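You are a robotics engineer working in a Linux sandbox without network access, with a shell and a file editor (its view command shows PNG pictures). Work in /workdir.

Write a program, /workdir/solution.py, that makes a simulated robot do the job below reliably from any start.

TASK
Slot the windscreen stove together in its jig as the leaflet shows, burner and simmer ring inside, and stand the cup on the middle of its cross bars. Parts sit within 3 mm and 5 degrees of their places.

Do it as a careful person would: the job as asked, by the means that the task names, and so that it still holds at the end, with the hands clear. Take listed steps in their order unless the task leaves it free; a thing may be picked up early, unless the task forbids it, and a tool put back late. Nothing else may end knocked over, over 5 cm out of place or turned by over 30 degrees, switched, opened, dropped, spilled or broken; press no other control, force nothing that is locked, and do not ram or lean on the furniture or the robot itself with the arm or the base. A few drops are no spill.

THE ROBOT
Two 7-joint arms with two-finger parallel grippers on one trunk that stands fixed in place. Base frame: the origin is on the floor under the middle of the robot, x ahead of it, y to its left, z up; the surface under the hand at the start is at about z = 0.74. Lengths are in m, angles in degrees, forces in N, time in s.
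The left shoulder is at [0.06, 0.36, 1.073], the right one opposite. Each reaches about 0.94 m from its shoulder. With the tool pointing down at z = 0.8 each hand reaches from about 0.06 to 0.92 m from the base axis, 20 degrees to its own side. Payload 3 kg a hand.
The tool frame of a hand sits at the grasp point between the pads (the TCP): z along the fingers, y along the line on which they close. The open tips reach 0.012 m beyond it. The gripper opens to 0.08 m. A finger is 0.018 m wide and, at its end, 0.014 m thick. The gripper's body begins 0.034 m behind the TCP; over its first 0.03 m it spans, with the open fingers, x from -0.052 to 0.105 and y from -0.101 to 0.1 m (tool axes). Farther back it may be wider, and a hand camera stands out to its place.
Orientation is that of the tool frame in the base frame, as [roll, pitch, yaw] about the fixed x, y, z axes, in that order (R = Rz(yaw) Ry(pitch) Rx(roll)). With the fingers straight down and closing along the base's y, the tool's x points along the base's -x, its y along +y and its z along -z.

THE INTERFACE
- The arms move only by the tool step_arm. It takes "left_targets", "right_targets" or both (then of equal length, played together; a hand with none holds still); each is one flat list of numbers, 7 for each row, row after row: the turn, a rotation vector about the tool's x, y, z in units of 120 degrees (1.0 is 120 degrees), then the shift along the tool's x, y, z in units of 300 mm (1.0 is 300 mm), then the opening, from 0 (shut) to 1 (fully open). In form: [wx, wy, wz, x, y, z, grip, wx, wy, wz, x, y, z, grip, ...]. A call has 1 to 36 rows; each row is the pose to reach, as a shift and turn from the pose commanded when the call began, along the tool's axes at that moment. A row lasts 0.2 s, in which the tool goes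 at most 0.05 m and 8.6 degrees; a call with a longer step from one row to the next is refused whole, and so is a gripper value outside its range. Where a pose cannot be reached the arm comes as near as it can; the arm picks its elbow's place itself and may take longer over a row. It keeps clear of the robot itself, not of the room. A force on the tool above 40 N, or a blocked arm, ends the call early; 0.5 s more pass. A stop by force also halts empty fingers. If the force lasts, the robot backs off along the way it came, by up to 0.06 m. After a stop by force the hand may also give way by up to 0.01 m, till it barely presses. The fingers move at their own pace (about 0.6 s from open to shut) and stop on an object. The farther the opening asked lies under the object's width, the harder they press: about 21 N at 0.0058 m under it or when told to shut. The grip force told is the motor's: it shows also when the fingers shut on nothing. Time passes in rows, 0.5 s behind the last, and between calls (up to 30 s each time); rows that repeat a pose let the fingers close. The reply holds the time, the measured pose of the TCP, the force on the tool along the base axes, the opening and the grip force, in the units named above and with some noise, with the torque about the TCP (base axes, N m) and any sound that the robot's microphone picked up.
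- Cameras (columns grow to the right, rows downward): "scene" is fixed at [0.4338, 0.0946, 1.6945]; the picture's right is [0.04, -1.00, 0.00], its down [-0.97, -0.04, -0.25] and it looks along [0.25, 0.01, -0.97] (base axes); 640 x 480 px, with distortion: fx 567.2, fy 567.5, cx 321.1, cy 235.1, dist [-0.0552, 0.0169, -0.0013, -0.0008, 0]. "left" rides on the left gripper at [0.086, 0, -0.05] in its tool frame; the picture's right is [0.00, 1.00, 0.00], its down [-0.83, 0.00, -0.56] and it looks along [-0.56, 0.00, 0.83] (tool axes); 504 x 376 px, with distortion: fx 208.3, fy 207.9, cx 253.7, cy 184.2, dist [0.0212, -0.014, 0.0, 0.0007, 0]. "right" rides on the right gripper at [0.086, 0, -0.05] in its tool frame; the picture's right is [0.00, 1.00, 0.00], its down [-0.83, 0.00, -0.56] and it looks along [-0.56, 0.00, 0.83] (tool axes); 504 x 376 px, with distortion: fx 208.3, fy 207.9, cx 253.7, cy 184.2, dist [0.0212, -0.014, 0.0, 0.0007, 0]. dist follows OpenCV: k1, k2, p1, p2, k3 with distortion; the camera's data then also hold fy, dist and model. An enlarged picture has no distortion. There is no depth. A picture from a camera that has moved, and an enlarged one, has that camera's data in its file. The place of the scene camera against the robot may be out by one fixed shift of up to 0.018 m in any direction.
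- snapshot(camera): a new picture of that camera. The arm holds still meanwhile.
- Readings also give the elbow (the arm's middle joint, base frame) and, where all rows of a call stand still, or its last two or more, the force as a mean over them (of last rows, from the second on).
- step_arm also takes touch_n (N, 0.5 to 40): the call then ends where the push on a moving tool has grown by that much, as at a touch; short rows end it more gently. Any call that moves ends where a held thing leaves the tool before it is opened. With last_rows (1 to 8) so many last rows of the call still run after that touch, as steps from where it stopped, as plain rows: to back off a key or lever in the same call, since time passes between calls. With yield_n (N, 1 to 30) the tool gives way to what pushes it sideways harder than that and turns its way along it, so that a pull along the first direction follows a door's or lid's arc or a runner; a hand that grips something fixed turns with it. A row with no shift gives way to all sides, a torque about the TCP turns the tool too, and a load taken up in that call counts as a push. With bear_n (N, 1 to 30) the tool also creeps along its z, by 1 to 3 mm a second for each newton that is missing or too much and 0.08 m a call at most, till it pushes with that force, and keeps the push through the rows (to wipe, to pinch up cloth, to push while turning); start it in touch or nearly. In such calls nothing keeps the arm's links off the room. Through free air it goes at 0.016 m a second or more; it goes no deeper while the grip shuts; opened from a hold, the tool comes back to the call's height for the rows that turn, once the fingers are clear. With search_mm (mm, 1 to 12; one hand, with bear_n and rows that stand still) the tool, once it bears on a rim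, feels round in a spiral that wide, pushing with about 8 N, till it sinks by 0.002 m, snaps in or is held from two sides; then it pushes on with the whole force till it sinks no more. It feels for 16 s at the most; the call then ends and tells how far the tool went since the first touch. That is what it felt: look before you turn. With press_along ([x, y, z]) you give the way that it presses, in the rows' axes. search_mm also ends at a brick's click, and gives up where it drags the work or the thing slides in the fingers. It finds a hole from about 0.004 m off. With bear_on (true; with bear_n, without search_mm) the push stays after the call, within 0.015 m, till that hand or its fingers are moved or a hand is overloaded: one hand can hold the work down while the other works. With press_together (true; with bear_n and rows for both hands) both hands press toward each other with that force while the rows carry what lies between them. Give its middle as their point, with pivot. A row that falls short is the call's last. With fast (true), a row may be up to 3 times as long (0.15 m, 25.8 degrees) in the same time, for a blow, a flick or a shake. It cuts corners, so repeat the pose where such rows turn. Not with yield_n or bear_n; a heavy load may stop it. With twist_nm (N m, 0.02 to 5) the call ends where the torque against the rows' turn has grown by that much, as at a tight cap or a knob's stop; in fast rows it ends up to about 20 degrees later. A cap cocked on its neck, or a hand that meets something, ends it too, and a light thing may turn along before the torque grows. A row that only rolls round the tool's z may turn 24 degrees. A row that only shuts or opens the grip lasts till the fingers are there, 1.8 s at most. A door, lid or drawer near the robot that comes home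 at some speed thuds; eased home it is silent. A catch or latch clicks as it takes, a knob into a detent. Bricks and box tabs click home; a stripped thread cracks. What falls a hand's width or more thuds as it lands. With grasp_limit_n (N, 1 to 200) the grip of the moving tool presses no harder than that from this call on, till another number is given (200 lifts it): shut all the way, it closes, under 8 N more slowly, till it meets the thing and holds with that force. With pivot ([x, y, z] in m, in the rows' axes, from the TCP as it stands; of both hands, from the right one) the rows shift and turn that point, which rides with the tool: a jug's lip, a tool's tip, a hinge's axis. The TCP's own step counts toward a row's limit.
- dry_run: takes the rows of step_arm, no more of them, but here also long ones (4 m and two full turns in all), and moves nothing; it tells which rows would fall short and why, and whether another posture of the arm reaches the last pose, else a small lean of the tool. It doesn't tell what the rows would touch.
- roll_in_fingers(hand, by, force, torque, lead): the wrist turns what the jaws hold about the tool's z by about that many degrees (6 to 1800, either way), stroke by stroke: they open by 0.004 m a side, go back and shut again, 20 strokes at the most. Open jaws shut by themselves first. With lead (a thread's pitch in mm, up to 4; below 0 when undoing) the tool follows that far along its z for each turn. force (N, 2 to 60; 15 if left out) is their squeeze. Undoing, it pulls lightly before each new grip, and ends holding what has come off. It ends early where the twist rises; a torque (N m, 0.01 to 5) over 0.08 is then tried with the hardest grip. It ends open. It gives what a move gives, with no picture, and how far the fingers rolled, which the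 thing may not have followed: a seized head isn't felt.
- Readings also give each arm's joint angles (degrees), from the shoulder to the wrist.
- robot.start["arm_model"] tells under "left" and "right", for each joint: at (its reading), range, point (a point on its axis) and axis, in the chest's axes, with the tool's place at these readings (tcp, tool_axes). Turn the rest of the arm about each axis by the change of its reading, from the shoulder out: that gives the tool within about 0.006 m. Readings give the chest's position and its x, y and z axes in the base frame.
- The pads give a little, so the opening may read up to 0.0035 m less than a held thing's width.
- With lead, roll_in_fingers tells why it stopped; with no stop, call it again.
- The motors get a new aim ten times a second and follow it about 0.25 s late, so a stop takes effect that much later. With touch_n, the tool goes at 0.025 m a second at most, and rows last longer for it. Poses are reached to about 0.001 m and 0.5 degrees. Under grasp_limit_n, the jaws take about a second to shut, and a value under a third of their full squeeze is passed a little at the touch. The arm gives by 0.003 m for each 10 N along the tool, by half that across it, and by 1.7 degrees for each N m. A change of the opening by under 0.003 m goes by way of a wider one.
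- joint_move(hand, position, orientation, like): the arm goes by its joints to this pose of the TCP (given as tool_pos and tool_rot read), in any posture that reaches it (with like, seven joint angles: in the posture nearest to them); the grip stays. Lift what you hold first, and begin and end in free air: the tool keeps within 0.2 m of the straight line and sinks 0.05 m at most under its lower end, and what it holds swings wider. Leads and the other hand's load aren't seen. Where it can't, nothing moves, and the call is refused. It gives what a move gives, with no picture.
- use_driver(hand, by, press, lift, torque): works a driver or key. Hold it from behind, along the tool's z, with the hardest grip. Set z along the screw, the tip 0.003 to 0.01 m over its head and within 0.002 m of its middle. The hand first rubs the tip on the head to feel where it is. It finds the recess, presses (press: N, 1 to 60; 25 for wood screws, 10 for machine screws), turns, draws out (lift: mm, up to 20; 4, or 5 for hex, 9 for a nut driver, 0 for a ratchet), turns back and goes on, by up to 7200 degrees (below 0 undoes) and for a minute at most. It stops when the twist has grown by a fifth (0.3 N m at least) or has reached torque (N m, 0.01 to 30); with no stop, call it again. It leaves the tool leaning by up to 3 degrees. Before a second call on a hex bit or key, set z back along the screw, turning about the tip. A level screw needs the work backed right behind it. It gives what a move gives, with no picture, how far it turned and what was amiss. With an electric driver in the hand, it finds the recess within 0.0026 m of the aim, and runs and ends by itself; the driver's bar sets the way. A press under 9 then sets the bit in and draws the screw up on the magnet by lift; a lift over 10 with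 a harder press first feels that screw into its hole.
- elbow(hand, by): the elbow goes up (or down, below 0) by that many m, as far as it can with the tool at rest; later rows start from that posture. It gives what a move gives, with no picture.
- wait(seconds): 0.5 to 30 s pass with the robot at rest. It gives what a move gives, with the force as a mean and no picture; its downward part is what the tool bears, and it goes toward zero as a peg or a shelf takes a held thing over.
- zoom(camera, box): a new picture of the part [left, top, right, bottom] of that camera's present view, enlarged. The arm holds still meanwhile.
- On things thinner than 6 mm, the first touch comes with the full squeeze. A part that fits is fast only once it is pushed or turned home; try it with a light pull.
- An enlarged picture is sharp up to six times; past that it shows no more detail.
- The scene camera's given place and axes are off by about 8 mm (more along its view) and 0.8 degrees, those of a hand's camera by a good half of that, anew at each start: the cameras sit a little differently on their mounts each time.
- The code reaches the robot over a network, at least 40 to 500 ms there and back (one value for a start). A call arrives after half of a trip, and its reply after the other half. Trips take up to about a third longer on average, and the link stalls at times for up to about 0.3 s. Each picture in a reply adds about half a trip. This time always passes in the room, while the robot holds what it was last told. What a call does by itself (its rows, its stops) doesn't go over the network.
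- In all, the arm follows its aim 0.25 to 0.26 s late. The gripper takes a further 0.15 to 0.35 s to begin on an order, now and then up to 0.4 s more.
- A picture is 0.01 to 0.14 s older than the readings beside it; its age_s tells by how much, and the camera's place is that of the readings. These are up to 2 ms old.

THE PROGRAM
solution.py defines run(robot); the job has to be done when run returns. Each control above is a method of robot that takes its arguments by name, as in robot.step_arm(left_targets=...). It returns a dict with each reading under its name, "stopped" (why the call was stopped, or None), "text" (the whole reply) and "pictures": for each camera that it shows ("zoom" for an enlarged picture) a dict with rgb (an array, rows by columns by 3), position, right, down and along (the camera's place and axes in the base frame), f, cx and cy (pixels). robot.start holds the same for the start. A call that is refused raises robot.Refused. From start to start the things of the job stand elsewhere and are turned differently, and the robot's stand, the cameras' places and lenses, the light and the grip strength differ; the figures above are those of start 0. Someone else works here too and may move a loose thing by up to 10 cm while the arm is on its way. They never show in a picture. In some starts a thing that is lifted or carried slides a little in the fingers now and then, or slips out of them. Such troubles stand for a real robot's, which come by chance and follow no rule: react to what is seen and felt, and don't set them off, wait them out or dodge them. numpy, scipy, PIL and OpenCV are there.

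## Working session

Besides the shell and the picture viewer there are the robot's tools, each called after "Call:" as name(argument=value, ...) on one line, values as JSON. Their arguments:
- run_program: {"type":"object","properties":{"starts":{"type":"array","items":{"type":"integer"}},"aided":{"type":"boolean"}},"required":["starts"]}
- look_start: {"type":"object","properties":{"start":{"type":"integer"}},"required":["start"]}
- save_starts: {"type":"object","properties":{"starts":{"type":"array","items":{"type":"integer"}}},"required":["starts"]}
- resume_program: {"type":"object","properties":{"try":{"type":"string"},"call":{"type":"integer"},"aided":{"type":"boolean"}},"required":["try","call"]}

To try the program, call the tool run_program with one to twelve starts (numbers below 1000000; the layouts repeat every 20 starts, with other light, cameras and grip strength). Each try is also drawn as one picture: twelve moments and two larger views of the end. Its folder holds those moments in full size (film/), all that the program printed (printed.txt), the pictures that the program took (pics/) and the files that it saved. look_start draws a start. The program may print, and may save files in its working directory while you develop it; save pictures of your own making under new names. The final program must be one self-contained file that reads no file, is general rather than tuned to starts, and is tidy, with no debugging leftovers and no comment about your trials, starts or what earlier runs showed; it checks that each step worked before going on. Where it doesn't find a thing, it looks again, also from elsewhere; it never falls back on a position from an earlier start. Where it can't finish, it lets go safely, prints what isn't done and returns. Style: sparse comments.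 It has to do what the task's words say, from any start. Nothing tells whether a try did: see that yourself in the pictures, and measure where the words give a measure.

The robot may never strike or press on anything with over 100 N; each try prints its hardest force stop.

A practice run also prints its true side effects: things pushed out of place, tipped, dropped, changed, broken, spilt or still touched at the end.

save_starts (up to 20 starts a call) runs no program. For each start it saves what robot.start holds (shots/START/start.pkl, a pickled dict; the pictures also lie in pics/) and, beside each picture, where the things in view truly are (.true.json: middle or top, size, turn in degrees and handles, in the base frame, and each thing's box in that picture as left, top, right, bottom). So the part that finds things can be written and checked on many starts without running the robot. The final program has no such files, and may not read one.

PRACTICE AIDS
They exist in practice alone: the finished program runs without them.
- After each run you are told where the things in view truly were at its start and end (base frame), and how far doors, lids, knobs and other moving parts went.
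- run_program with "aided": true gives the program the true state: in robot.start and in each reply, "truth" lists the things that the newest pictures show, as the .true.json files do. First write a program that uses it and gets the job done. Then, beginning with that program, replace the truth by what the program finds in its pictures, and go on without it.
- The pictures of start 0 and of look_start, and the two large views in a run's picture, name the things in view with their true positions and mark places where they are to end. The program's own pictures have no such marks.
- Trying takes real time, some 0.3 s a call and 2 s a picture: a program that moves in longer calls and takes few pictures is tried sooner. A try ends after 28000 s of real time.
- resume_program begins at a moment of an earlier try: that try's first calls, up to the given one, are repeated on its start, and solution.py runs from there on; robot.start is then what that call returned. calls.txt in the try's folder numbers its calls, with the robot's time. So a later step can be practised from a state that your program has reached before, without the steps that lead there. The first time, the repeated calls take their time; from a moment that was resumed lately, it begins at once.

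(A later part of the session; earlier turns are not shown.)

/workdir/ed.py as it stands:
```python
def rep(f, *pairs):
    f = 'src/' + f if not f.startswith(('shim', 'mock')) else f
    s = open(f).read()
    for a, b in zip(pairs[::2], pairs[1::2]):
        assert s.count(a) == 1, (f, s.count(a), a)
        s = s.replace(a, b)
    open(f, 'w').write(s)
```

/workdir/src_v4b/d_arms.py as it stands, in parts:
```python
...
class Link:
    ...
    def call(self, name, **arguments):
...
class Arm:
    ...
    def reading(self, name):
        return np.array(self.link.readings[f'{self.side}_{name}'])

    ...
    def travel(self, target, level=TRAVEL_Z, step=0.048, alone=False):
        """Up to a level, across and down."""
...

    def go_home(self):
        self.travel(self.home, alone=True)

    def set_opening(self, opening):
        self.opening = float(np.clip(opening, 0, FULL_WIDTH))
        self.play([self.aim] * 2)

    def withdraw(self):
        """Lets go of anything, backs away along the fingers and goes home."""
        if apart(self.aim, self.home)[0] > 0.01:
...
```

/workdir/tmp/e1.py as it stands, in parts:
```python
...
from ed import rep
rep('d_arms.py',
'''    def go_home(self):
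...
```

```bash
cd /workdir && cat src/h_job.py && cat mock.py && cat shim.py
```

```text
# ---------------------------------------------------------------- the job

class Job(Hands):
    MOST_SETBACKS, SLIDE = 14, 20 * MM

    def locate(self, part):
        if not self.find(part):
            raise Trouble(f'the {part.name} was not found')

    def seated(self, part, within=3 * MM):
        goal = self.board @ part.goal
        off, lean = part.change(part.pose, goal)
        square = isinstance(part, Round) or abs(part.pose[:3, 0] @ goal[:3, 1]) < max(0.06, 6 * within)
        return off < within and abs(part.pose[2, 3] - goal[2, 3]) < 3 * MM and lean < 4.5 and square

    def covered(self, part):
        """Whether another part is built onto this one, or is slotted onto it somewhat out of place."""
        return any(p.placed or isinstance(p, Plate) and p.pose is not None
                   and p.change(p.pose, self.board @ p.goal)[0] < self.SLIDE for p in self.kit if part in p.rests_on)

    def inspect(self, part):
        """Whether a part that was just let go sits in its place."""
        sigma = (1.5, 1.5, 1.5, 2.5, 2.5, 0 if isinstance(part, Round) else 1)
        views = self.both_views(part, part.pose)
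        fit = Fit(views, part.solids, part.pose, sigma, part.pose @ shift(*part.middle), self.screens(part))
        if fit.score > self.SEEN:
            part.pose = fit.T
        return fit.score > self.SEEN and self.seated(part, 2.3 * MM)

    def target(self, part):
        """The part's goal, and the shift at which it meets the tops of the parts that take it."""
        goal = self.board @ part.goal
        tops = [apply(p.pose, Z * p.height) - apply(self.board @ p.goal, Z * p.height) for p in part.rests_on]
        entry = np.mean(tops, 0) * [1, 1, 0] if tops and part.sinks else np.zeros(3)
        return (frame(p=entry) @ goal, np.zeros(3)) if isinstance(part, Round) else (goal, entry)

    def stations(self, part, goal, *without):
        things = self.obstacles(part, *without)
        return at_rest(part.pose, things, OPEN_TO_TAKE, part), at_rest(goal, things, OPEN_TO_LEAVE, part)

    def choose(self, part, goal):
        """The best grasp that takes a part to a goal, if need be by way of the other hand."""
        take, put = self.stations(part, goal)
        grasp = self.first_in_reach(plan(top_holds(part), self.arms, take, put), part.pose, goal, back=APPROACH)
        if grasp:
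            return grasp
        grasps, holds = [], top_holds(part) + side_holds(part)
        ways = [(holds + edge_holds(part), take, OPEN_TO_TAKE, 0)]
        if isinstance(part, Plate):
            ways.append((holds, at_rest(part.pose, self.obstacles(part), OPEN_NARROW, part, 2 * MM), OPEN_NARROW, 4))
        for arm, (holds, take, room, risk) in itertools.product(self.arms, ways):
            for grasp in itertools.islice(plan(holds, [arm], take), 6):
                onward = passing(arm, part, grasp.tools[0], grasp.span, put)
                if onward:
                    grasps.append(grasp._replace(cost=grasp.cost + risk + onward.cost / 2, room=room))
        return self.first_in_reach(iter(sorted(grasps, key=lambda g: g.cost)), part.pose, back=APPROACH)

    def in_the_way(self, part, goal):
        """A loose round part without which this one would be much easier to take, if there is one."""
        def cost(*without):
            grasp = next(plan(top_holds(part), self.arms, *self.stations(part, goal, *without)), None)
            return grasp.cost if grasp else np.inf

        loose = [p for p in self.kit if isinstance(p, Round) and p is not part and p.pose is not None and not p.placed]
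        near = [p for p in loose if min(np.linalg.norm(p.centre - P) for P in (part.centre, goal[:3, 3])) < 0.17]
        now = cost() if near else 0
        return next((p for p in near if now > 6 and cost(p) < now - 2), None)

    def set_aside(self, part):
        self.locate(part)
        for spot in self.free_spots(part)[:4]:
            grasp = self.choose(part, spot)
            if grasp:
                self.pick(part, grasp)
                self.put(grasp.arm, spot, spot[:3, 3])
                return
        self.drag(part)

    def fetch(self, part, goal):
        """Takes a part up, first making room for the fingers if there is none. Tells which arm has it."""
        other = self.in_the_way(part, goal)
        if other:
            self.set_aside(other)
            self.locate(part)
        for _ in range(4):
            normal = part.pose[:3, 1]
            if isinstance(part, Plate) and abs(normal[2]) < 0.08 and part.pose[2, 2] > 0.9:
                # A plate leans in its slot; held at that lean it would wedge there.
                part.pose = turned_about(part.pose[:3, 3], swing(normal, unit(normal * [1, 1, 0]))) @ part.pose
            grasp = self.choose(part, goal) if part.misses < 3 else None
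            if grasp:
                self.pick(part, grasp)
                return grasp.arm
            part.misses = 0
            self.drag(part)
            self.locate(part)
        raise Trouble(f'there is no way to take the {part.name}')

    def build_in(self, part):
        arm = next((arm for arm in self.arms if arm.load), None)
        if arm is None and self.shaken and part.sinks:
            for below in part.rests_on:
                self.find(below, 1)
        goal, entry = self.target(part)
        if arm is None:
            self.locate(part)
            if self.seated(part, 2.6 * MM):
                part.placed = True
                return
            arm = self.fetch(part, goal)
        arm = self.put(arm, goal, self.board[:3, 3], entry, part.sinks)
        self.watch(arm, self.board[:3, 3])
        if not self.inspect(part):
            raise Trouble(f'the {part.name} does not sit in its place')
        part.placed = True

    def clear_hands(self, keep=None):
        """Empties the hands of all but the part to keep, and takes the empty ones away."""
        for arm in self.arms:
            if arm.load and arm.width < 0.4 * MM:
                part, arm.load, here = arm.load, None, arm.pose[:3, 3]
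                back = (part.whereabouts - here) * [1, 1, 0]
                part.whereabouts = here + unit(back) * min(np.linalg.norm(back), 0.04)
        for arm in sorted(self.arms, key=lambda arm: arm.load is not None):
            if arm.load and not (arm.load is keep and arm.holding):
                self.lay_down(arm)
            if arm.load is None:
                arm.withdraw()

    def recover(self, part, tries):
        """Gets back to a known state after a setback with a part."""
        self.clear_hands(keep=part if tries % 2 else None)
        if any(arm.load for arm in self.arms):
            return
        self.follow_board()
        fallen = [p for p in self.kit if p.pose is None and p.whereabouts is not None]
        for p in fallen:
            self.shaken = True
            self.locate(p)
        if fallen or tries > 1:
            for p in reversed(self.kit):
                loose = isinstance(p, Round) and p.pose is not None and p not in [part] + fallen
                if (p.placed or loose) and not self.covered(p) and self.find(p, 3):
                    # Slotted plates that have slid along the rails are drawn back by the next one.
                    drawn_back = isinstance(p, Plate) and p.rests_on and not all(q.placed for q in self.kit[:-1])
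                    p.placed = p.placed and self.seated(p, self.SLIDE if drawn_back else 3 * MM)

    def work(self):
        self.find_board()
        if self.board[1, 3] < 0:
            first, second = self.kit[4:6]
            first.goal, second.goal = second.goal, first.goal
        for part in reversed(self.kit[1:]):
            if isinstance(part, Round):
                self.find(part, 8)
        failed, tries = None, collections.Counter()
        while not all(part.placed for part in self.kit):
            try:
                if failed:
                    self.recover(failed, tries[failed])
                part = failed = next(part for part in self.kit if not part.placed)
                self.build_in(part)
                failed = None
            except Trouble:
                self.setbacks += 1
                tries[failed] += 1
                if self.setbacks > self.MOST_SETBACKS:
                    raise


def run(robot):
    job = Job(robot)
    try:
        job.work()
    except Trouble as trouble:
        print(f'Stopped because {trouble}. Not in place:', ', '.join(p.name for p in job.kit if not p.placed))
    finally:
        try:
            job.clear_hands()
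        except Trouble as trouble:
            print(f'The hands may not be clear: {trouble}.')
"""Kinematic stand-in for flow tests: python3 mock.py START [event=call ...]"""
import sys, core, time
from core import *
from t13 import setup, load
EV = dict(a.split('=') for a in sys.argv[2:])
class Refused(Exception): pass
class Mock:
    Refused = Refused
    def __init__(s, i):
        s.start = load(f'shots/{i}/start.pkl'); arms, s.board, s.kit = setup(i)
        s.T = {a.side: a.pose for a in arms}; s.w = {a.side: .08 for a in arms}; s.held = {}; s.t = 0; s.n = 0; s.pics = 0; s.grabs = 0
        s.rng = np.random.default_rng(0)
    def reply(s, stopped=None):
        s.n += 1; r = dict(stopped=stopped, text='', t=s.t)
        for h, T in s.T.items():
            r.update({h + '_tool_pos': T[:3, 3] + s.rng.normal(size=3) * 2e-4, h + '_tool_rot': Rot.from_matrix(T[:3, :3]).as_euler('xyz', degrees=True), h + '_width': s.w[h], h + '_ft_force': [0, 0, 0], h + '_gripper_force': 0})
        return r
    def dry_run(s, **k): return dict(text='every row is in reach')
    def wait(s, seconds): return s.reply()
    def rest(s, p):
        T = levelled(p, p.pose, 0 if isinstance(p, Plate) else .6); x, y, _ = apply(inv(s.board) @ T, p.middle)
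        z = BOARD_Z if abs(x) < .14 and abs(y) < .26 else .74
        p.pose = shift(z=z - apply(T, p.points)[:, 2].min()) @ T
    def step_arm(s, touch_n=None, bear_n=None, press_along=None, **k):
        key = next(x for x in k if 'targets' in x); h = key.split('_')[0]; rows = np.array(k[key]).reshape(-1, 7); T0 = last = s.T[h]
        assert 1 <= len(rows) <= 36
        for i, r in enumerate(rows):
            T = T0 @ twist(np.r_[r[3:6] * .3, r[:3] * np.radians(120)]); d, a = apart(last, T); before, last = last, T
            assert d <= .0501 and a <= 8.61 and 0 <= r[6] <= 1, (d, a, r[6])
            s.t += max(.2, d / .025 if touch_n else 0); s.T[h] = T
            P = apply(T, hand_skin(round(s.w[h], 3)))
            if h in s.held: P = np.r_[P, apply(T @ s.held[h][1], s.held[h][0].points)]
            if bear_n:
                p = min(s.kit, key=lambda p: np.linalg.norm(p.centre - before[:3, 3])); p.pose = shift(*(T - before)[:2, 3]) @ p.pose
                if i == len(rows) - 1: s.rest(p)
                continue
            things = [([BOARD, TABLE, LEAFLET] + BACK_ROW + RACK_BLOCKS, s.board)] + [(p.solids, p.pose) for p in s.kit if not any(p is q[0] for q in s.held.values()) and (h not in s.held or not touch_n)]
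            if h in s.held and not touch_n: P = P[:len(hand_skin(round(s.w[h], 3)))]
            o = 'left' if h == 'right' else 'right'
            things.append((HAND_BODY + fingers(s.w[o]), s.T[o]))
            near = [(q, pose) for q, pose in things if min(x.distance(apply(inv(pose), T[:3, 3])) for x in q) < .2]
            g = gap(P, near) if near else 1
            if g < -3e-4 and touch_n and (h not in s.held or g < -1.5e-3): s.T[h] = before if d < 2e-3 else T; return s.reply('touch')
            if g < -1e-3 and not touch_n and r[6] * .08 >= s.w[h] - 1e-3 - (h in s.held): print('   HIT', s.n, h, round(g / MM, 1))
            if h in s.held:
                p, rel, w = s.held[h]
                if o not in s.held or s.held[o][0] is not p: p.pose = T @ rel
                seat = apply(s.board @ p.goal, p.middle) - p.centre
                if touch_n and np.linalg.norm(seat[:2]) < .004 and seat[2] > 3e-4: return s.reply('touch')
                if r[6] * .08 > w:
                    del s.held[h]; s.w[h] = r[6] * .08
                    if o in s.held and s.held[o][0] is p: continue
                    if np.linalg.norm(p.centre - apply(s.board @ p.goal, p.middle)) < .004: p.pose = shift(z=(s.board @ p.goal)[2, 3] - p.pose[2, 3]) @ p.pose
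                    else: s.rest(p)
                elif EV.get('drop') == str(s.grabs) and T[2, 3] > .83 and len(rows) > 4 and i and not touch_n:
                    del s.held[h]; s.w[h] = 0; EV.pop('drop'); xy = eval(EV.get('at', '(-.09,.15)'))
                    R = turn(Z, float(EV.get('yaw', 30))) @ turn(X, float(EV.get('roll', 90 if isinstance(p, Plate) else 0))) @ shift(*-p.middle)
                    z = 0 if abs(xy[0]) < .14 and abs(xy[1]) < .26 else -.012
                    p.pose = s.board @ shift(*xy, z - apply(R, p.points)[:, 2].min()) @ R
                    return s.reply('the held thing left the tool')
            else:
                if r[6] == 0 and s.w[h] > 0:
                    s.w[h] = 0
                    for p in s.kit:
                        line = apply(inv(p.pose) @ T, [[x, y, z] for y in np.arange(-.04, .04, .0005) for z in (0, .006, .0115) for x in (-.008, 0, .008)])
                        hit = (np.min([q.distance(line) for q in p.solids], 0) < 4e-4).reshape(-1, 9).any(1)
                        if hit.any() and s.lastw > .003:
                            w = (np.ptp(np.nonzero(hit)[0]) - 1) * .0005; s.held[h] = (p, inv(T) @ p.pose, w); s.w[h] = w; s.grabs += 1
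                    if EV.get('v'): print('   grip', h, s.w[h], apply(T, [0, 0, TIP]) / MM, T[:3, 2], min((p.centre / MM for p in s.kit), key=lambda c: np.linalg.norm(c - T[:3, 3] / MM)))
                else: s.w[h] = s.lastw = r[6] * .08
        s.t += .6
        return s.reply()
    def snapshot(s, camera): s.pics += 1; return dict(pictures={camera: dict(s.start['pictures'][camera])})
    def zoom(s, camera, box):
        s.pics += 1; assert 0 <= box[0] < box[2] <= 504 and 0 <= box[1] < box[3] <= 376, box
        p = dict(s.start['pictures'][camera]); k = 504 / (box[2] - box[0])
        p.update(f=p['f'] * k, fy=p['f'] * k, cx=(p['cx'] - box[0]) * k, cy=(p['cy'] - box[1]) * k, dist=None); return dict(pictures={'zoom': p})
robot = Mock(int(sys.argv[1])); J = []
class FakeFit:
    def __init__(s, views, solids, start, sigma, about=None, others=()):
        s.views = views; s.count = 0; k = next((i for i, p in enumerate(J[0].kit) if p.solids is solids), None); s.covariance = np.eye(6) * 1e-8
        true = robot.board if k is None else robot.kit[k].pose; mid = np.zeros(3) if k is None else robot.kit[k].middle
        if k is not None:
            n = 2 if isinstance(robot.kit[k], Plate) else 360
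            true = min((true @ turn(Z, 360 / n * i) for i in range(n)), key=lambda T: apart(T, start)[1])
        ok = np.linalg.norm(apply(true, mid) - apply(start, mid)) < 3.5 * MM * max(sigma[:3]) and apart(true, start)[1] < 3 * max(sigma[3:]) + .5
        ok = ok and any(v.within(v.project(apply(true, mid))) for v in views)
        s.T, s.score, s.merit = (true, .8, 50) if ok else (start, .1, -50)
core.Fit = FakeFit; core.shows = lambda *a, **k: True
def fake_search(part, pool, views, things, backdrop=()):
    p = robot.kit[J[0].kit.index(part)]
    return [p.pose if np.linalg.norm(pool[:, :3, 3] - p.centre, axis=1).min() < .01 else pool[0] @ shift(*-part.middle)]
core.search = fake_search
def sightings(self, part, view):
    p = robot.kit[self.kit.index(part)]
    return [(0, p.centre + [.005, .005, 0])] if view.within(view.project(p.centre)) else []
core.Bench.sightings = sightings
init = Job.__init__
def init2(self, r): J.append(self); init(self, r)
Job.__init__ = init2
ti = Trouble.__init__
Trouble.__init__ = lambda self, *a: (print('   trouble:', robot.n, *a), ti(self, *a))[1]
for name in ('set_aside', 'recover', 'hand_over', 'drag', 'lay_down'):
    def wrap(f, name=name):
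        def g(s, *a):
            t = time.time(); print('  ', name, robot.n, *[x.name for x in a if isinstance(x, Part)]); r = f(s, *a); print('  ', name, 'done', f'{time.time() - t:.0f}s'); return r
        return g
    setattr(Job, name, wrap(getattr(Job, name)))
if __name__ == '__main__':
    t0 = time.time(); core.run(robot)
    print(sys.argv[1:], 'calls', robot.n, 'pics', robot.pics, 'sim', round(robot.t), 'real', round(time.time() - t0), 'off', [round(float(np.linalg.norm(p.centre - apply(robot.board @ q.goal, p.middle))) / MM, 1) for p, q in zip(robot.kit, J[0].kit)])


# ================================================================ dev shim
import pickle, time, traceback, sys, os, zlib
np.set_printoptions(precision=2, suppress=True, linewidth=220)
_LOG = open('log.txt', 'w'); _S = dict(n=0, fit=0, job=None, depth=0, t0=time.time(), search=0, drops={})
def log(*a):
    print(f"[{_S['n']:3d}]" + ' ' * _S['depth'], *a, file=_LOG, flush=True)
def _f(v): return '[' + ' '.join(f'{x:.1f}' for x in v) + ']'
def _rel(T):
    j = _S['job']; B = j.board if j and j.board is not None else np.eye(4)
    return _f(untwist(inv(B) @ T) / MM_DEG)
def _relp(p):
    return _f(apply(inv(_S['job'].board), p) / MM)
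_call = Link.call
def _call2(self, name, **kw):
    r = _call(self, name, **kw); _S['n'] += 1
    if 'bear_n' in kw: log('BEAR', r['text'][:300].replace('\n', ' | '))
    if name == 'step_arm':
        side = 'left' if 'left_targets' in kw else 'right'
        opts = {k: v for k, v in kw.items() if 'targets' not in k}
        if r['stopped'] or (opts and np.linalg.norm(r[side + '_ft_force']) > 2.5) or 'sound' in r['text'] or 'short' in r['text']:
            extra = [l for l in r['text'].split('\n') if not any(l.startswith(p) for p in ('left_', 'right_', 'chest', 't:', 'left joints', 'right joints'))]
            extra = [e.replace('the force on the tool changed by as much as was asked; the commanded pose now lies on the row\'s line, as far along as the tool got', 'touch') for e in extra]
            log(name, side, len(kw[side + '_targets']) // 7, opts, 'F', r[side + '_ft_force'], 'w', r[side + '_width'], 't', r['t'], extra)
    if name == 'dry_run' and 'short' in r['text']: log('dry', r['text'][:250])
    if 'truth' in r:
        for t in r['truth']:
            if 'tilt' in t and _S['n'] == 1: _S.setdefault('seen', set()).add((t['name'], tuple(t['centre']), t['tilt']))
            if 'tilt' in t and any(k in t['name'] for k in ('burner', 'ring', 'wall', 'bar', 'cup', 'floor')) and _S['n'] > 1:
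                key = (t['name'], tuple(t['centre']), t['tilt'])
                if key not in _S.setdefault('seen', set()):
                    _S['seen'].add(key); log('   TRUTH', t['name'], _relp(t['centre']) if _S['job'].board is not None else t['centre'], t['tilt'], t['yaw'])
    return r
Link.call = _call2
def _dump(views):
    return [dict(rgb=v.rgb, T=v.T, f=v.f, c=v.c, dist=v.dist, tool=getattr(v, 'tool', None), side=getattr(getattr(v, 'arm', None), 'side', None),
                 hands=[([(b.lo, b.hi) for b in s], T) for s, T in v.hands]) for v in views]
_fit = Fit.__init__
def _fit2(self, views, solids, start, sigma, about=None, others=()):
    _fit(self, views, solids, start, sigma, about, others)
    if sys._getframe(1).f_code.co_name == 'both_views': return
    q = sys._getframe(1).f_code.co_qualname
    _S['fit'] += 1; k = _S['fit']; who = q.split('.')[1 if '.' in q else 0]
    ims = []; per = []
    for v in views:
        im = cv2.resize(v.rgb[..., ::-1], None, fx=1.5, fy=1.5, interpolation=cv2.INTER_CUBIC)
        im = (255 * (im / 255.) ** 0.75).astype(np.uint8)
        for view, uv, normal, J, W in self.linearise():
            if view is v:
                G = v.profiles(uv, normal, 4)
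                pk = G[:, 1:-1] * (G[:, 1:-1] >= G[:, :-2]) * (G[:, 1:-1] > G[:, 2:])
                good = pk[:, 5:10].max(1) > self.FAINT; per.append(f'{(good * W).sum() / max(W.sum(), 1e-9):.2f}/{len(W)}')
                for p, g in zip(uv, good):
                    cv2.circle(im, tuple(np.round((p * 1.5 + .25) * 16).astype(int)), 14, (0, 255, 0) if g else (0, 0, 255), -1, cv2.LINE_AA, 4)
        cv2.putText(im, f'{k} {who} {self.score:.2f}', (3, 16), 0, 0.6, (0, 255, 255), 2); ims.append(im)
    cv2.imwrite(f'f{k:03d}.jpg', np.hstack(ims), [cv2.IMWRITE_JPEG_QUALITY, 80])
    j = _S['job']; part = next((i for i, p in enumerate(j.kit) if p.solids is solids), None)
    if _S.get('views') is not views:
        _S['views'] = views
        pickle.dump(dict(views=_dump(views), start=start, sigma=sigma, about=about, T=self.T, who=who, board=j.board,
                         part=part, poses=[p.pose for p in j.kit]), open(f'f{k:03d}.pkl', 'wb'))
    if who != 'calibrate' or self.score < 0.65:
        log(f'fit{k} {who} {self.score:.2f} m{self.merit:.0f}', *per, 'd', _f(self.x * self.sigma / MM_DEG), 'mid',
            _rel(self.T @ shift(*j.kit[part].middle)) if part is not None else _rel(self.T))
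Fit.__init__ = _fit2
_search = search
def search(part, pool, views, things, backdrop=()):
    t = time.process_time(); r = _search(part, pool, views, things, backdrop); j = _S['job']; _S['search'] += 1
    pickle.dump(dict(views=_dump(views), board=j.board, part=j.kit.index(part), poses=[p.pose for p in j.kit], centre=pool[:, :3, 3].mean(0), n=len(pool), found=r),
                open(f"s{_S['search']:03d}.pkl", 'wb'))
    log('search', _S['search'], part.name, len(pool), f'{time.process_time() - t:.1f}s')
    return r
def _wrap(cls, name, show=None, enter=True, args=None):
    f = getattr(cls, name)
    def g(self, *a, **k):
        if enter: log(name, *[x.name for x in a if isinstance(x, Part)], *(args(self, *a) if args else ()), 't', self.link.readings['t'], 'real', round(time.time() - _S['t0']))
        _S['depth'] += enter
        try: r = f(self, *a, **k)
        except Trouble as e:
            if not hasattr(e, 'told'): e.told = 1; log('TROUBLE', e, [a.width for a in self.arms])
            raise
        finally: _S['depth'] -= enter
        if show: log(name, '->', show(self, r, *a))
        return r
    setattr(cls, name, g)
for _n in ('build_in', 'set_aside', 'recover', 'hand_over', 'drag', 'lay_down'): _wrap(Job, _n)
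_wrap(Job, 'study', lambda s, r, p, *a: r is not None and _rel(r @ shift(*p.middle)), args=lambda s, p, c, r, e=(): (_relp(c), r, len(e)))
_wrap(Job, 'calibrate', lambda s, r: (r, _f(untwist(s.board) / MM_DEG)), False)
def _grasp(g, p, pose):
    T = g.tools[0]; W = pose @ T
    return f"{g.arm.side} h{g.arm.coordinates(W)[0][5]:.0f} lean {between(-Z, W[:3, 2]):.0f} span {g.span / MM:.0f} n{len(g.tools)} tip {_f((apply(T, [0, 0, TIP]) - Z * p.height) / MM)} z {_f(T[:3, 2])} cost {g.cost:.1f} room {g.room / MM:.0f}"
_wrap(Job, 'choose', lambda s, g, p, goal, *a: g and _grasp(g, p, p.pose), False)
_wrap(Job, 'lower', lambda s, r, arm, place, *a: f'gap {r / MM:.2f} off {_f(untwist(inv(place) @ arm.pose @ arm.held) / MM_DEG)}', False)
_wrap(Job, 'grip', lambda s, r, arm, *a: f'{arm.side} width {arm.width / MM:.1f} of {arm.span / MM:.1f}', False)
_wrap(Job, 'suits', lambda s, r, arm, *a: r is not None, False)
_settle = Arm.settle
def _settle2(self, target, *a, **k):
    n = _S['n']; _settle(self, target, *a, **k)
    if _S['n'] - n > 1: log('settle', _S['n'] - n, _f(untwist(inv(target) @ self.pose) / MM_DEG))
Arm.settle = _settle2
_init = Job.__init__
def _init2(self, robot):
    _S['job'] = self; _init(self, robot)
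    rng = np.random.default_rng(zlib.crc32(repr((robot.start['left_tool_pos'], DROP_SEED)).encode()))
    _S['drops'] = {self.kit[k].name: rng.uniform(0, 1) for k in rng.choice(DROP_FROM, DROPS, replace=False)}
    log('drops', _S['drops'])
    for k in DRAGS: self.kit[k].misses = 3
Job.__init__ = _init2
_home = Arm.go_home
def _home2(self):
    n = _S['n']; _home(self)
    if _S['n'] > n: log('home', self.side, self.reading('joint angles'))
Arm.go_home = _home2
_carry = Job.carry
def _carry2(self, arm, target):
    share = _S['drops'].pop(arm.load.name, None)
    if share is None: return _carry(self, arm, target)
    if DROP_FAR > 1: share = (0.72 + 0.28 * share) / DROP_FAR
    level = max(target[2, 3], BOARD_Z + 0.076 + 0.03 + arm.load.height)
    stops = [lifted(arm.aim, level), lifted(target, level)]
    arm.make_room(stops); poses = arm.path(stops, 0.035)
    arm.play(poses[:max(2, int(share * DROP_FAR * len(poses)))])
    log('FORCED DROP', arm.load.name, 'at', _rel(arm.pose))
    arm.set_opening(arm.span + 0.012); arm.set_opening(0)
    raise Trouble('forced drop')
Job.carry = _carry2
_recover = Job.recover
def _recover2(self, *a):
    if time.time() - _S['t0'] > 1500: raise RuntimeError('time cap')
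    return _recover(self, *a)
Job.recover = _recover2
_wrap(Job, 'follow_board', lambda s, r: _f(untwist(s.board) / MM_DEG), False)
_run = run
def run(robot):
    try: _run(robot)
    except Exception: log(traceback.format_exc()); print(traceback.format_exc()[-600:])
    j = _S['job']; log('END real', round(time.time() - _S['t0']), 'sim', j.link.readings['t'], 'setbacks', j.setbacks, [p.name for p in j.kit if not p.placed])
```

```bash
cd /workdir && cat src/g_hands.py && cat solution.py
```

```text
# ---------------------------------------------------------------- handling

class Hands(Bench):
    """The ways to take, carry, pass on and set down a part."""

    def first_in_reach(self, grasps, *poses, back=0.0):
        """The first grasp for which the arm says that it reaches the part at these poses, coming from that far back."""
        for grasp in itertools.islice(grasps, 14):
            tools = [pose @ T for pose, T in zip(poses, grasp.tools)]
            way = [W for T in tools for W in (lifted(T), T, lifted(T))]
            if grasp.arm.reaches(lifted(tools[0] @ shift(z=-back)), tools[0] @ shift(z=-back), *way[1:]):
                return grasp
        return None

    def approach(self, arm, target):
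        """Travels to a pose; below the tops of the parts the hand goes by touch."""
        lowest = apply(target, hand_skin(arm.opening))[:, 2].min()
        clear = lifted(target, target[2, 3] + BOARD_Z + 0.07 - lowest)
        arm.travel(clear)
        if clear is not target:
            arm.feel(target, 5 * MM)

    def confirm(self, arm, part):
        """Makes sure from close by that a part, unless hidden from there, is where it was found."""
        view = arm.look(part.centre, part.reach + 0.02)
        fit = Fit([view], part.solids, part.pose, (1, 1, 1, 1.5, 1, 0.5), others=self.screens(part))
        if fit.count > 30 and fit.score < 0.4:
            raise Trouble(f'the {part.name} is no longer where it was')

    def grip(self, arm, part, pose, span):
        """Shuts the fingers on a part that is at a pose."""
        held = squeezed(part, inv(arm.pose) @ pose, span)
        arm.set_opening(0)
        arm.load, arm.held, arm.span = part, held, span
        if not arm.holding:
            arm.load = None
            raise Trouble(f'the fingers missed the {part.name}')

    def pick(self, part, grasp):
        arm, target = grasp.arm, part.pose @ grasp.tools[0]
        arm.opening = min(grasp.span + grasp.room, FULL_WIDTH)
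        part.misses += 1
        self.approach(arm, target @ shift(z=-APPROACH))
        self.confirm(arm, part)
        if grasp.room == OPEN_NARROW:
            # In a tight place the fingers go only as far as they get.
            arm.feel(target, force=4, slack=12 * MM)
        elif grasp.span == part.width:
            arm.feel(target)
            arm.settle(target, np.zeros((1, 3)), 1.2 * MM)
        else:
            # The edges of a lying plate are caught with the fingertips on whatever it lies on.
            arm.feel(target @ shift(z=-6 * MM))
            arm.feel(target @ shift(z=5 * MM), 0.7 * MM, force=3, slack=8 * MM)
        self.grip(arm, part, part.pose, grasp.span)
        part.pose = None
        arm.feel(shift(z=0.016) @ arm.aim, force=15)
        part.misses = 0
        arm.check_load()

    def carry(self, arm, target):
        """Takes the load across, just high enough to clear everything should it slide to the fingertips."""
        load, hand = apply(arm.held, arm.load.points), hand_skin(arm.span)
        hangs = max(max(arm.load.depth - (load @ T[2, :3]).min(), -(hand @ T[2, :3]).min()) for T in (arm.aim, target))
        far = np.linalg.norm((target - arm.aim)[:2, 3]) > 0.04 or apart(target, arm.aim)[1] > 20
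        arm.travel(target, max(target[2, 3], far * (BOARD_Z + 0.076 + hangs)), step=0.035)

    def watch(self, arm, point):
        """Sets the other arm where its camera sees a place from the side."""
        watcher, sides = arm.other, collections.deque([(52, 0.43), (72, 0.46), (35, 0.5), (90, 0.48)])
        sides.rotate(-(self.setbacks // 2 % 2))
        stands = [viewpoint(point + Z * 0.07, heading * arm.sign, 32, distance) for heading, distance in sides]
        if not any(np.allclose(watcher.goal, stand, atol=2e-3) for stand in stands):
            within = (S for S in stands if np.isfinite(watcher.strain(S)) and watcher.reaches(S, alone=True))
            watcher.travel(next(within, watcher.home), alone=True)

    def both_views(self, part, T, around=0.01):
        """The part from both hands; while the floor plate lies open, the views are lined up on it."""
        views = [arm.look(apply(T, part.middle), part.reach + around) for arm in self.arms]
        if not any(p.placed and isinstance(p, Plate) for p in self.kit):
            others = self.parts(part) + [(part.solids, T)]
            for view in views:
                fit = Fit([view], FLOOR, self.board, (0.4, 0.4, 0.4, 0.1, 0.1, 0.1), view.T, others)
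                if fit.score > 0.65 and fit.count > 80:
                    view.T = self.board @ inv(fit.T) @ view.T
        return views

    def measure(self, arm):
        """Finds how the load sits in the fingers. Tells whether that is much as was thought."""
        part, before, others = arm.load, arm.held, self.screens()

        def fit(held, spread):
            sigma = (spread, 0.5, spread, 0.7 if arm.span == part.width else 3, 1.5 * spread, 0.5)
            return Fit(views, part.solids, arm.pose @ held, sigma, arm.pose, others)

        arm.check_load()
        views = self.both_views(part, arm.pose @ before)
        best = fit(before, 2)
        if best.score < part.sure:
            views, n = self.both_views(part, shift(z=-0.012) @ arm.pose @ before, 0.03), 40000
            moves = self.chance.normal(size=(n, 6)) * [8, 0.5, 8, 2, 35, 1] * MM_DEG * self.chance.choice([0.2, 1], (n, 1))
            pool = arm.pose @ twist(moves) @ before @ shift(*part.middle)
            pool[:, 2, 3] -= self.chance.uniform(0, part.depth, n)
            slid = [min((inv(arm.pose) @ T @ S for S in part.turns), key=lambda held: apart(held, before)[1])
                    for T in search(part, pool, views, others)]
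            best = max((fit(squeezed(part, held, arm.span), 2.5) for held in [before] + slid), key=lambda f: f.merit)
        if best.score < self.SEEN:
            raise Trouble(f'the {part.name} is not seen in the fingers')
        arm.held = inv(arm.pose) @ best.T
        return np.all(np.less(part.change(before, arm.held), (5 * MM, 6)))

    def hand_over(self, giver, goal):
        """Passes the load to the other hand in mid-air."""
        part, taker = giver.load, giver.other
        put = at_rest(goal, self.obstacles(), OPEN_TO_LEAVE, part)
        for _ in range(3):
            grasp = passing(giver, part, inv(giver.held), giver.span, put)
            taker.go_home()
            for _, pose in meetings(giver, inv(giver.held), grasp.tools[-1])[:10] if grasp else ():
                way = [pose @ grasp.tools[-1] @ shift(z=-back) for back in (0.17, 0.1, 0)]
                if giver.reaches(lifted(giver.aim), pose @ inv(giver.held), alone=True):
                    self.carry(giver, pose @ inv(giver.held))
                    if taker.reaches(*way, alone=True):
                        break
            else:
                raise Trouble(f'the {part.name} cannot be passed to the other hand')
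            taker.opening = min(grasp.span + OPEN_TO_TAKE + 6 * MM, FULL_WIDTH)
            taker.move(*way[:2], alone=True)
            if self.measure(giver):
                break
            taker.move(way[0], alone=True)
        else:
            raise Trouble(f'the {part.name} keeps sliding in the fingers')
        pose = giver.pose @ giver.held
        target = pose @ grasp.tools[-1]
        taker.move(target @ shift(z=-APPROACH), step=0.02, alone=True)
        taker.feel(target, force=5)
        taker.settle(target, np.array([X, -X]) * 0.02, 0.8 * MM)
        self.grip(taker, part, pose, grasp.span)
        giver.load = None
        giver.withdraw()
        return taker

    def suits(self, arm, goal):
        """The turn of the goal at which the arm can set its load down as it holds it, if there is one."""
        put = at_rest(goal, self.obstacles(), OPEN_TO_LEAVE, leeway=2 * MM)
        holds = [Hold(0, arm.span, [S @ inv(arm.held)]) for S in arm.load.turns]
        grasp = self.first_in_reach(plan(holds, [arm], put), goal)
        return grasp and goal @ grasp.tools[0] @ arm.held

    def lower(self, arm, place, entry, sinks):
        """Lowers the load by touch, from over `entry` into its place. Tells how far it stays above that."""
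        sinks /= MM
        heights = np.r_[np.arange(sinks + 3, max(sinks - 5, 4), -1.2), np.arange(sinks - 5, 4, -3.5), np.arange(3, -3, -0.8)]
        # Long slots are followed all the way; short ones draw the parts below into line only once they have taken.
        ramp = sinks if sinks > 30 else 3
        arm.play([frame(p=entry * np.clip(h / ramp, 0, 1) + Z * h * MM) @ place @ inv(arm.held) for h in heights], touch_n=6)
        arm.check_load()
        return (arm.pose @ arm.held)[2, 3] - place[2, 3]

    def let_go(self, arm, room=OPEN_TO_LEAVE):
        part, arm.load = arm.load, None
        part.pose = arm.pose @ arm.held
        part.whereabouts = part.centre
        arm.set_opening(arm.span + room)
        arm.move(shift(z=0.04) @ arm.aim, step=0.012)
        arm.opening = FULL_WIDTH
        arm.move(lifted(arm.aim))

    def put(self, arm, goal, site, entry=np.zeros(3), sinks=0.0):
        """Sets the load down at its goal while the other hand watches the site. Tells which arm did it."""
        part, place = arm.load, None
        nudges = [np.zeros(3)] * 2 + list(circle(4) * 1.2 * MM)

        def over(height):
            return frame(p=entry + nudges[0] + Z * (sinks + height)) @ place @ inv(arm.held)

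        for _ in range(12):
            if place is None:
                place = self.suits(arm, goal)
                if place is None:
                    arm = self.hand_over(arm, goal)
                    continue
                self.carry(arm, over(max(part.depth + 6 * MM, 0.026)))
            self.watch(arm, site)
            if not self.measure(arm):
                place = None
                continue
            arm.move(over(5 * MM), step=0.01)
            arm.settle(over(5 * MM), apply(arm.held, part.feet), 0.7 * MM)
            above = self.lower(arm, place, entry + nudges[0], sinks)
            if abs(above) < 2.2 * MM:
                arm.settle(shift(z=above + 0.2 * MM) @ place @ inv(arm.held), apply(arm.held, part.feet), 0.9 * MM)
                self.let_go(arm)
                return arm
            arm.move(shift(z=over(0.015)[2, 3] - arm.pose[2, 3]) @ arm.pose, step=8 * MM)
            if len(nudges) == 1:
                break
            nudges.pop(0)
        raise Trouble(f'the {part.name} does not go in')

    def free_spots(self, *without):
        """Level places on the board, the farthest from the parts first."""
        others = np.concatenate([apply(p.pose, p.points[::8]) for p in self.kit if p.pose is not None and p not in without])
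        spots = [self.board @ shift(x, y) for x in (-0.095, -0.06) for y in np.arange(-0.21, 0.22, 0.035) if abs(y) > 0.13]
        return sorted(spots, key=lambda T: -np.linalg.norm(others - T[:3, 3], axis=1).min())

    def lay_down(self, arm):
        """Sets the load down by touch on a free part of the board."""
        arm.rise()
        ways = []
        for spot in self.free_spots():
            T = tool(spot[:3, 3] + Z * 0.19, bearing(spot[:3, 3] - arm.shoulder))
            above = levelled(arm.load, T @ arm.held) @ inv(arm.held)
            ways.append((above, shift(z=BOARD_Z - 2 * MM - above[2, 3]) @ above))
        within = (way for way in ways if np.isfinite(arm.strain(way[1])) and arm.reaches(*way))
        above, below = next(within, min(ways, key=lambda way: arm.strain(way[1])))
        arm.travel(above, step=0.03)
        arm.play(arm.path([below], 3 * MM), touch_n=4)
        self.let_go(arm, 0.03)

    def clearings(self, part):
        """Level poses to which a part can be drawn in a straight line, the best first."""
        things, found = self.obstacles(part), []
        lying = levelled(part, part.pose, 0 if isinstance(part, Plate) else 0.6)
        P = apply(part.pose, part.points[::2]) + Z * MM
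        touching = min(gap(P, things), 0) - 0.8 * MM
        for way in circle(24):
            for distance in np.arange(0.004, 0.15, 0.004):
                if gap(P + way * distance, things) < touching:
                    break
                T = shift(*way * distance) @ lying
                on_board = np.all(np.abs(apply(inv(self.board) @ T, part.middle))[:2] < BOARD.hi[:2] - 0.012)
                T[2, 3] += self.board[2, 3] - BOARD_THICK * (not on_board) - apply(T, part.points)[:, 2].min()
                if distance > 0.015:
                    centre = apply(T, part.middle)
                    strain = min(arm.strain(tool(centre, bearing(centre - arm.shoulder))) for arm in self.arms)
                    room = gap(apply(T, part.points[::6]), things, [TABLE] + [BOARD] * int(on_board))
                    # With no room at the end, a long way at least changes how it lies.
                    cost = distance / 0.05 + 7 * np.exp(-room / 0.022) if room > 3 * MM else 10 + abs(distance - 0.06) / 0.05
                    found.append((cost + min(strain, 4), T))
        return [T for _, T in sorted(found, key=lambda f: f[0])]

    def drag(self, part):
        """Draws a part that cannot be grasped as it lies to a clear place, under the shut fingers."""
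        things = self.obstacles(part)
        for T in self.clearings(part)[:40:4]:
            way = apply(T, part.middle) - part.centre
            poses = [shift(*way * share) @ part.pose for share in np.linspace(0, 1, 2 + int(np.linalg.norm(way) / 0.03))]
            grasp = self.first_in_reach(plan(presses(part), self.arms, *(at_rest(P, things, 0) for P in poses)),
                                        poses[0], poses[-1])
            if grasp:
                break
        else:
            raise Trouble(f'there is no way to take the {part.name}')
        arm, start = grasp.arm, part.pose @ grasp.tools[0]
        arm.opening = 0
        self.approach(arm, shift(z=0.03) @ start)
        self.confirm(arm, part)
        arm.play(arm.path([shift(z=-0.016) @ start], 1.5 * MM), touch_n=2.5)
        rows = arm.path([shift(*way[:2]) @ arm.aim], max(3 * MM, np.linalg.norm(way) / 34))
        # A harder press could draw the loose board along.
        arm.play(rows, bear_n=3, press_along=[float(x) for x in -arm.aim[2, :3]])
        arm.aim = arm.pose
        part.pose, part.whereabouts, part.misses = T, apply(T, part.middle), 0
        arm.move(lifted(arm.aim), step=0.03)
        arm.opening = FULL_WIDTH


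def run(robot):
    r = robot.start
    for side in ('left', 'right'):
        print(side, r[side + '_joint angles'], r[side + '_tool_pos'], r[side + '_tool_rot'], r['t'], r[side + '_elbow'])
        try:
            q = robot.joint_move(hand=side, position=list(r[side + '_tool_pos']), orientation=list(r[side + '_tool_rot']), like=[-15, -44, 0, 160, 0, 63, -35])
            print(q['text'])
        except robot.Refused as e:
            print('refused', e)
```

```bash
cd /workdir && ls runs | tail -20; for d in runs/033_*; do grep -h "home " $d/log.txt 2>/dev/null | sed 's/.*home //' ; done | sort | awk '{print}' | sed 's/  */ /g' | awk 'NR%4==0' | head -70
```

```text
031_start49
031_start50
031_start51
032_start42
032_start52
032_start54
032_start57
033_start20
033_start21
033_start22
033_start23
033_start24
033_start25
033_start26
033_start27
033_start28
033_start29
033_start37
033_start57
034_start57
left [ -0.3 -43.9 -14.6 159.1 -11. 64.2 -26.4]
left [ -4.9 -43.8 -10. 159.3 -7.2 64.3 -29.1]
left [-131.2 73.5 128.4 155. -48.7 89.5 9.4]
left [-132.9 71.2 129.1 155.1 -47.6 87.6 7.9]
left [-136.8 67.4 130.8 156.2 -44.5 83.9 5.4]
left [-137.8 66.8 132. 155.9 -43.5 83.9 4.5]
left [-140.7 64.2 133.5 157.2 -41.3 80.5 2.8]
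left [-141.4 63.6 134.4 156.7 -40.2 80.9 2. ]
left [-141.8 62.9 134.1 156.7 -40.6 79.9 1.6]
left [-142. 62.6 134.8 156.2 -39.9 80.4 1.3]
left [-142.2 62.3 134.1 156.5 -40.3 79.4 1. ]
left [-142.3 62.4 134.6 156.6 -39.9 79.8 1. ]
left [-142.5 62. 134.6 156.3 -39.5 79.7 0.6]
left [-142.9 61.5 134.9 156.6 -39.5 79. 0.4]
left [-143. 62.2 134.9 157. -39.6 79.3 0.7]
left [-143.4 61.3 135. 157. -39.4 78.4 0.3]
left [-15.6 -43.4 0.6 159.4 0.1 64. -35.4]
left [-23.7 -44.6 8.6 159.9 6.6 64.4 -40.5]
left [-25.4 -44.3 10.2 159.5 7.9 64.6 -41.4]
left [-28.1 -45.2 12.7 159.7 10.1 65.3 -43.5]
left [-32. -45.7 16.3 159.6 12.9 65.6 -45.9]
left [-35.4 -45.6 18.9 159.4 14.8 65.2 -48.5]
left [-37.1 -47.2 21. 159.9 16.9 66.1 -49.6]
left [-38.2 -45.9 21.4 158.6 16.6 66.2 -49.9]
left [-39.6 -46.6 22.8 159. 17.9 66.5 -51. ]
left [-41.3 -47.5 24.7 158.7 19.5 67.2 -51.8]
left [-43.8 -49. 26.8 159.4 21.6 67.7 -53.8]
left [-46.2 -50. 29.1 158.9 23.6 68.7 -55.6]
left [-51.9 -52.5 34.1 158.4 28.1 71.3 -59.2]
left [-53.4 -52.6 34.8 158.1 28.7 71.5 -60.5]
left [-59. -56.3 39.6 157.8 33.4 73.9 -64.4]
left [-60.6 -57.8 41.2 157.6 35.3 75.5 -65.6]
left [-63.6 -59. 43. 156.8 37. 77. -67.6]
left [-69.2 -64.1 46.6 156.6 41.5 81.1 -72.1]
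right [ 0.3 -44.9 -14.6 159.2 -11.1 65.4 -25.6]
right [ 2.2 -45.8 -16.6 159.8 -12.8 65.5 -24.1]
right [ 3.5 -45.6 -17.8 159.5 -13.8 65.3 -23.4]
right [ 5.3 -45.8 -18.8 159.3 -14.8 65.7 -22. ]
right [ -0.5 -45.3 -13.4 160. -10.8 64.7 -25.4]
right [ -1.5 -44.5 -13.3 159.5 -10.2 64.6 -26.7]
right [ -2.3 -44.8 -11.8 159.8 -9.1 64.5 -26.5]
right [ -5. -44.2 -9.6 159.6 -7.3 64.5 -28.9]
right [ -5.9 -44.1 -8.4 159.5 -6.3 64.5 -29.5]
right [ -7. -43.9 -7.3 159.4 -5.9 64.4 -29.9]
right [ 118.3 57.9 -138.4 157.6 35.5 75.4 -66.4]
right [ 124.5 52.5 -143.4 157.3 30.1 71.6 -61.8]
right [ 13.9 -48.9 -27.4 159.2 -21.8 67.7 -16.4]
right [ 23.6 -52.1 -34.9 158. -28.5 71.2 -9.7]
right [ 46.8 -70.9 -50.7 155.3 -47.3 87.3 7.9]
right [ 48.9 -73.6 -51.5 155.2 -48.5 89.4 9.5]
right [ 50.9 -76. -52.5 154.9 -50.2 91.7 11.4]
right [ 57. -83.3 -54. 153.5 -54.3 99.1 15.4]
right [-11.1 -43.7 -3.3 159.6 -2.3 64. -32.7]
right [-131.4 73.6 128.5 155.1 -48.5 89.6 9.5]
right [-133.4 70.3 129.5 155.4 -46.6 86.8 7.6]
right [-139. 65.7 132.9 156.6 -42.4 82.4 4. ]
right [-140.7 63.6 134.2 156.6 -40.5 80.8 2.5]
right [-142.1 63.1 134.5 156.7 -40.3 80.3 1.4]
right [-21.2 -43.5 5.7 160. 4.7 63.6 -39.4]
right [-27.4 -44.6 12.2 160.2 9.9 64.2 -42.8]
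right [-29.3 -44.4 13.4 159.3 10.5 64.8 -44.2]
right [-33.8 -45.9 17.6 159.6 14. 65.6 -47.4]
right [-36.1 -46.9 20.1 159.5 16.1 66.3 -48.7]
right [-38.5 -46.6 21.8 159.1 17.3 66.4 -50.6]
right [-39.6 -47.4 23.5 159.6 18.7 66.4 -51. ]
right [-42.4 -47.6 25.8 158.5 20.4 67.3 -52.6]
right [-43.8 -48.4 27. 158.4 21.3 68.4 -53.5]
right [-48.3 -49.4 31.2 158.2 25. 68.8 -56.5]
right [-60.6 -57.4 40.8 157.1 34.7 75.8 -65.6]
right [-70.9 -65.3 47.3 155.8 42.2 82.5 -73.3]
```

```bash
cd /workdir && cat ed.py && python3 - <<'E'
from ed import rep
rep('d_arms.py' if False else 'src/d_arms.py', """    def go_home(self):
        self.travel(self.home, alone=True)
""", """    def go_home(self):
        \"\"\"Goes out of the way. There an empty arm whose elbow has wandered off unwinds.\"\"\"
        self.travel(self.home, alone=True)
        if self.load is None and np.abs(self.reading('joint angles') - HOME_JOINTS).max() > 48:
            with contextlib.suppress(Trouble):
                self.link.call('joint_move', hand=self.side, position=self.reading('tool_pos').tolist(),
                               orientation=self.reading('tool_rot').tolist(), like=HOME_JOINTS)
                self.aim = self.pose
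""")
E
grep -n "^import\|^from" src/*.py; grep -n "contextlib" src/*.py
```

```text
def rep(f, *pairs):
    f = 'src/' + f if not f.startswith(('shim', 'mock')) else f
    s = open(f).read()
    for a, b in zip(pairs[::2], pairs[1::2]):
        assert s.count(a) == 1, (f, s.count(a), a)
        s = s.replace(a, b)
    open(f, 'w').write(s)
src/a_geo.py:8:import collections
src/a_geo.py:9:import contextlib
src/a_geo.py:10:import functools
src/a_geo.py:11:import heapq
src/a_geo.py:12:import itertools
src/a_geo.py:14:import cv2
src/a_geo.py:15:import numpy as np
src/a_geo.py:16:from scipy.optimize import least_squares
src/a_geo.py:17:from scipy.spatial.transform import Rotation as Rot
src/a_geo.py:9:import contextlib
src/f_scene.py:186:            with contextlib.suppress(Trouble):Traceback (most recent call last):
  File "<stdin>", line 2, in <module>
  File "/workdir/ed.py", line 3, in rep
    s = open(f).read()
        ~~~~^^^
FileNotFoundError: [Errno 2] No such file or directory: 'src/src/d_arms.py'
```

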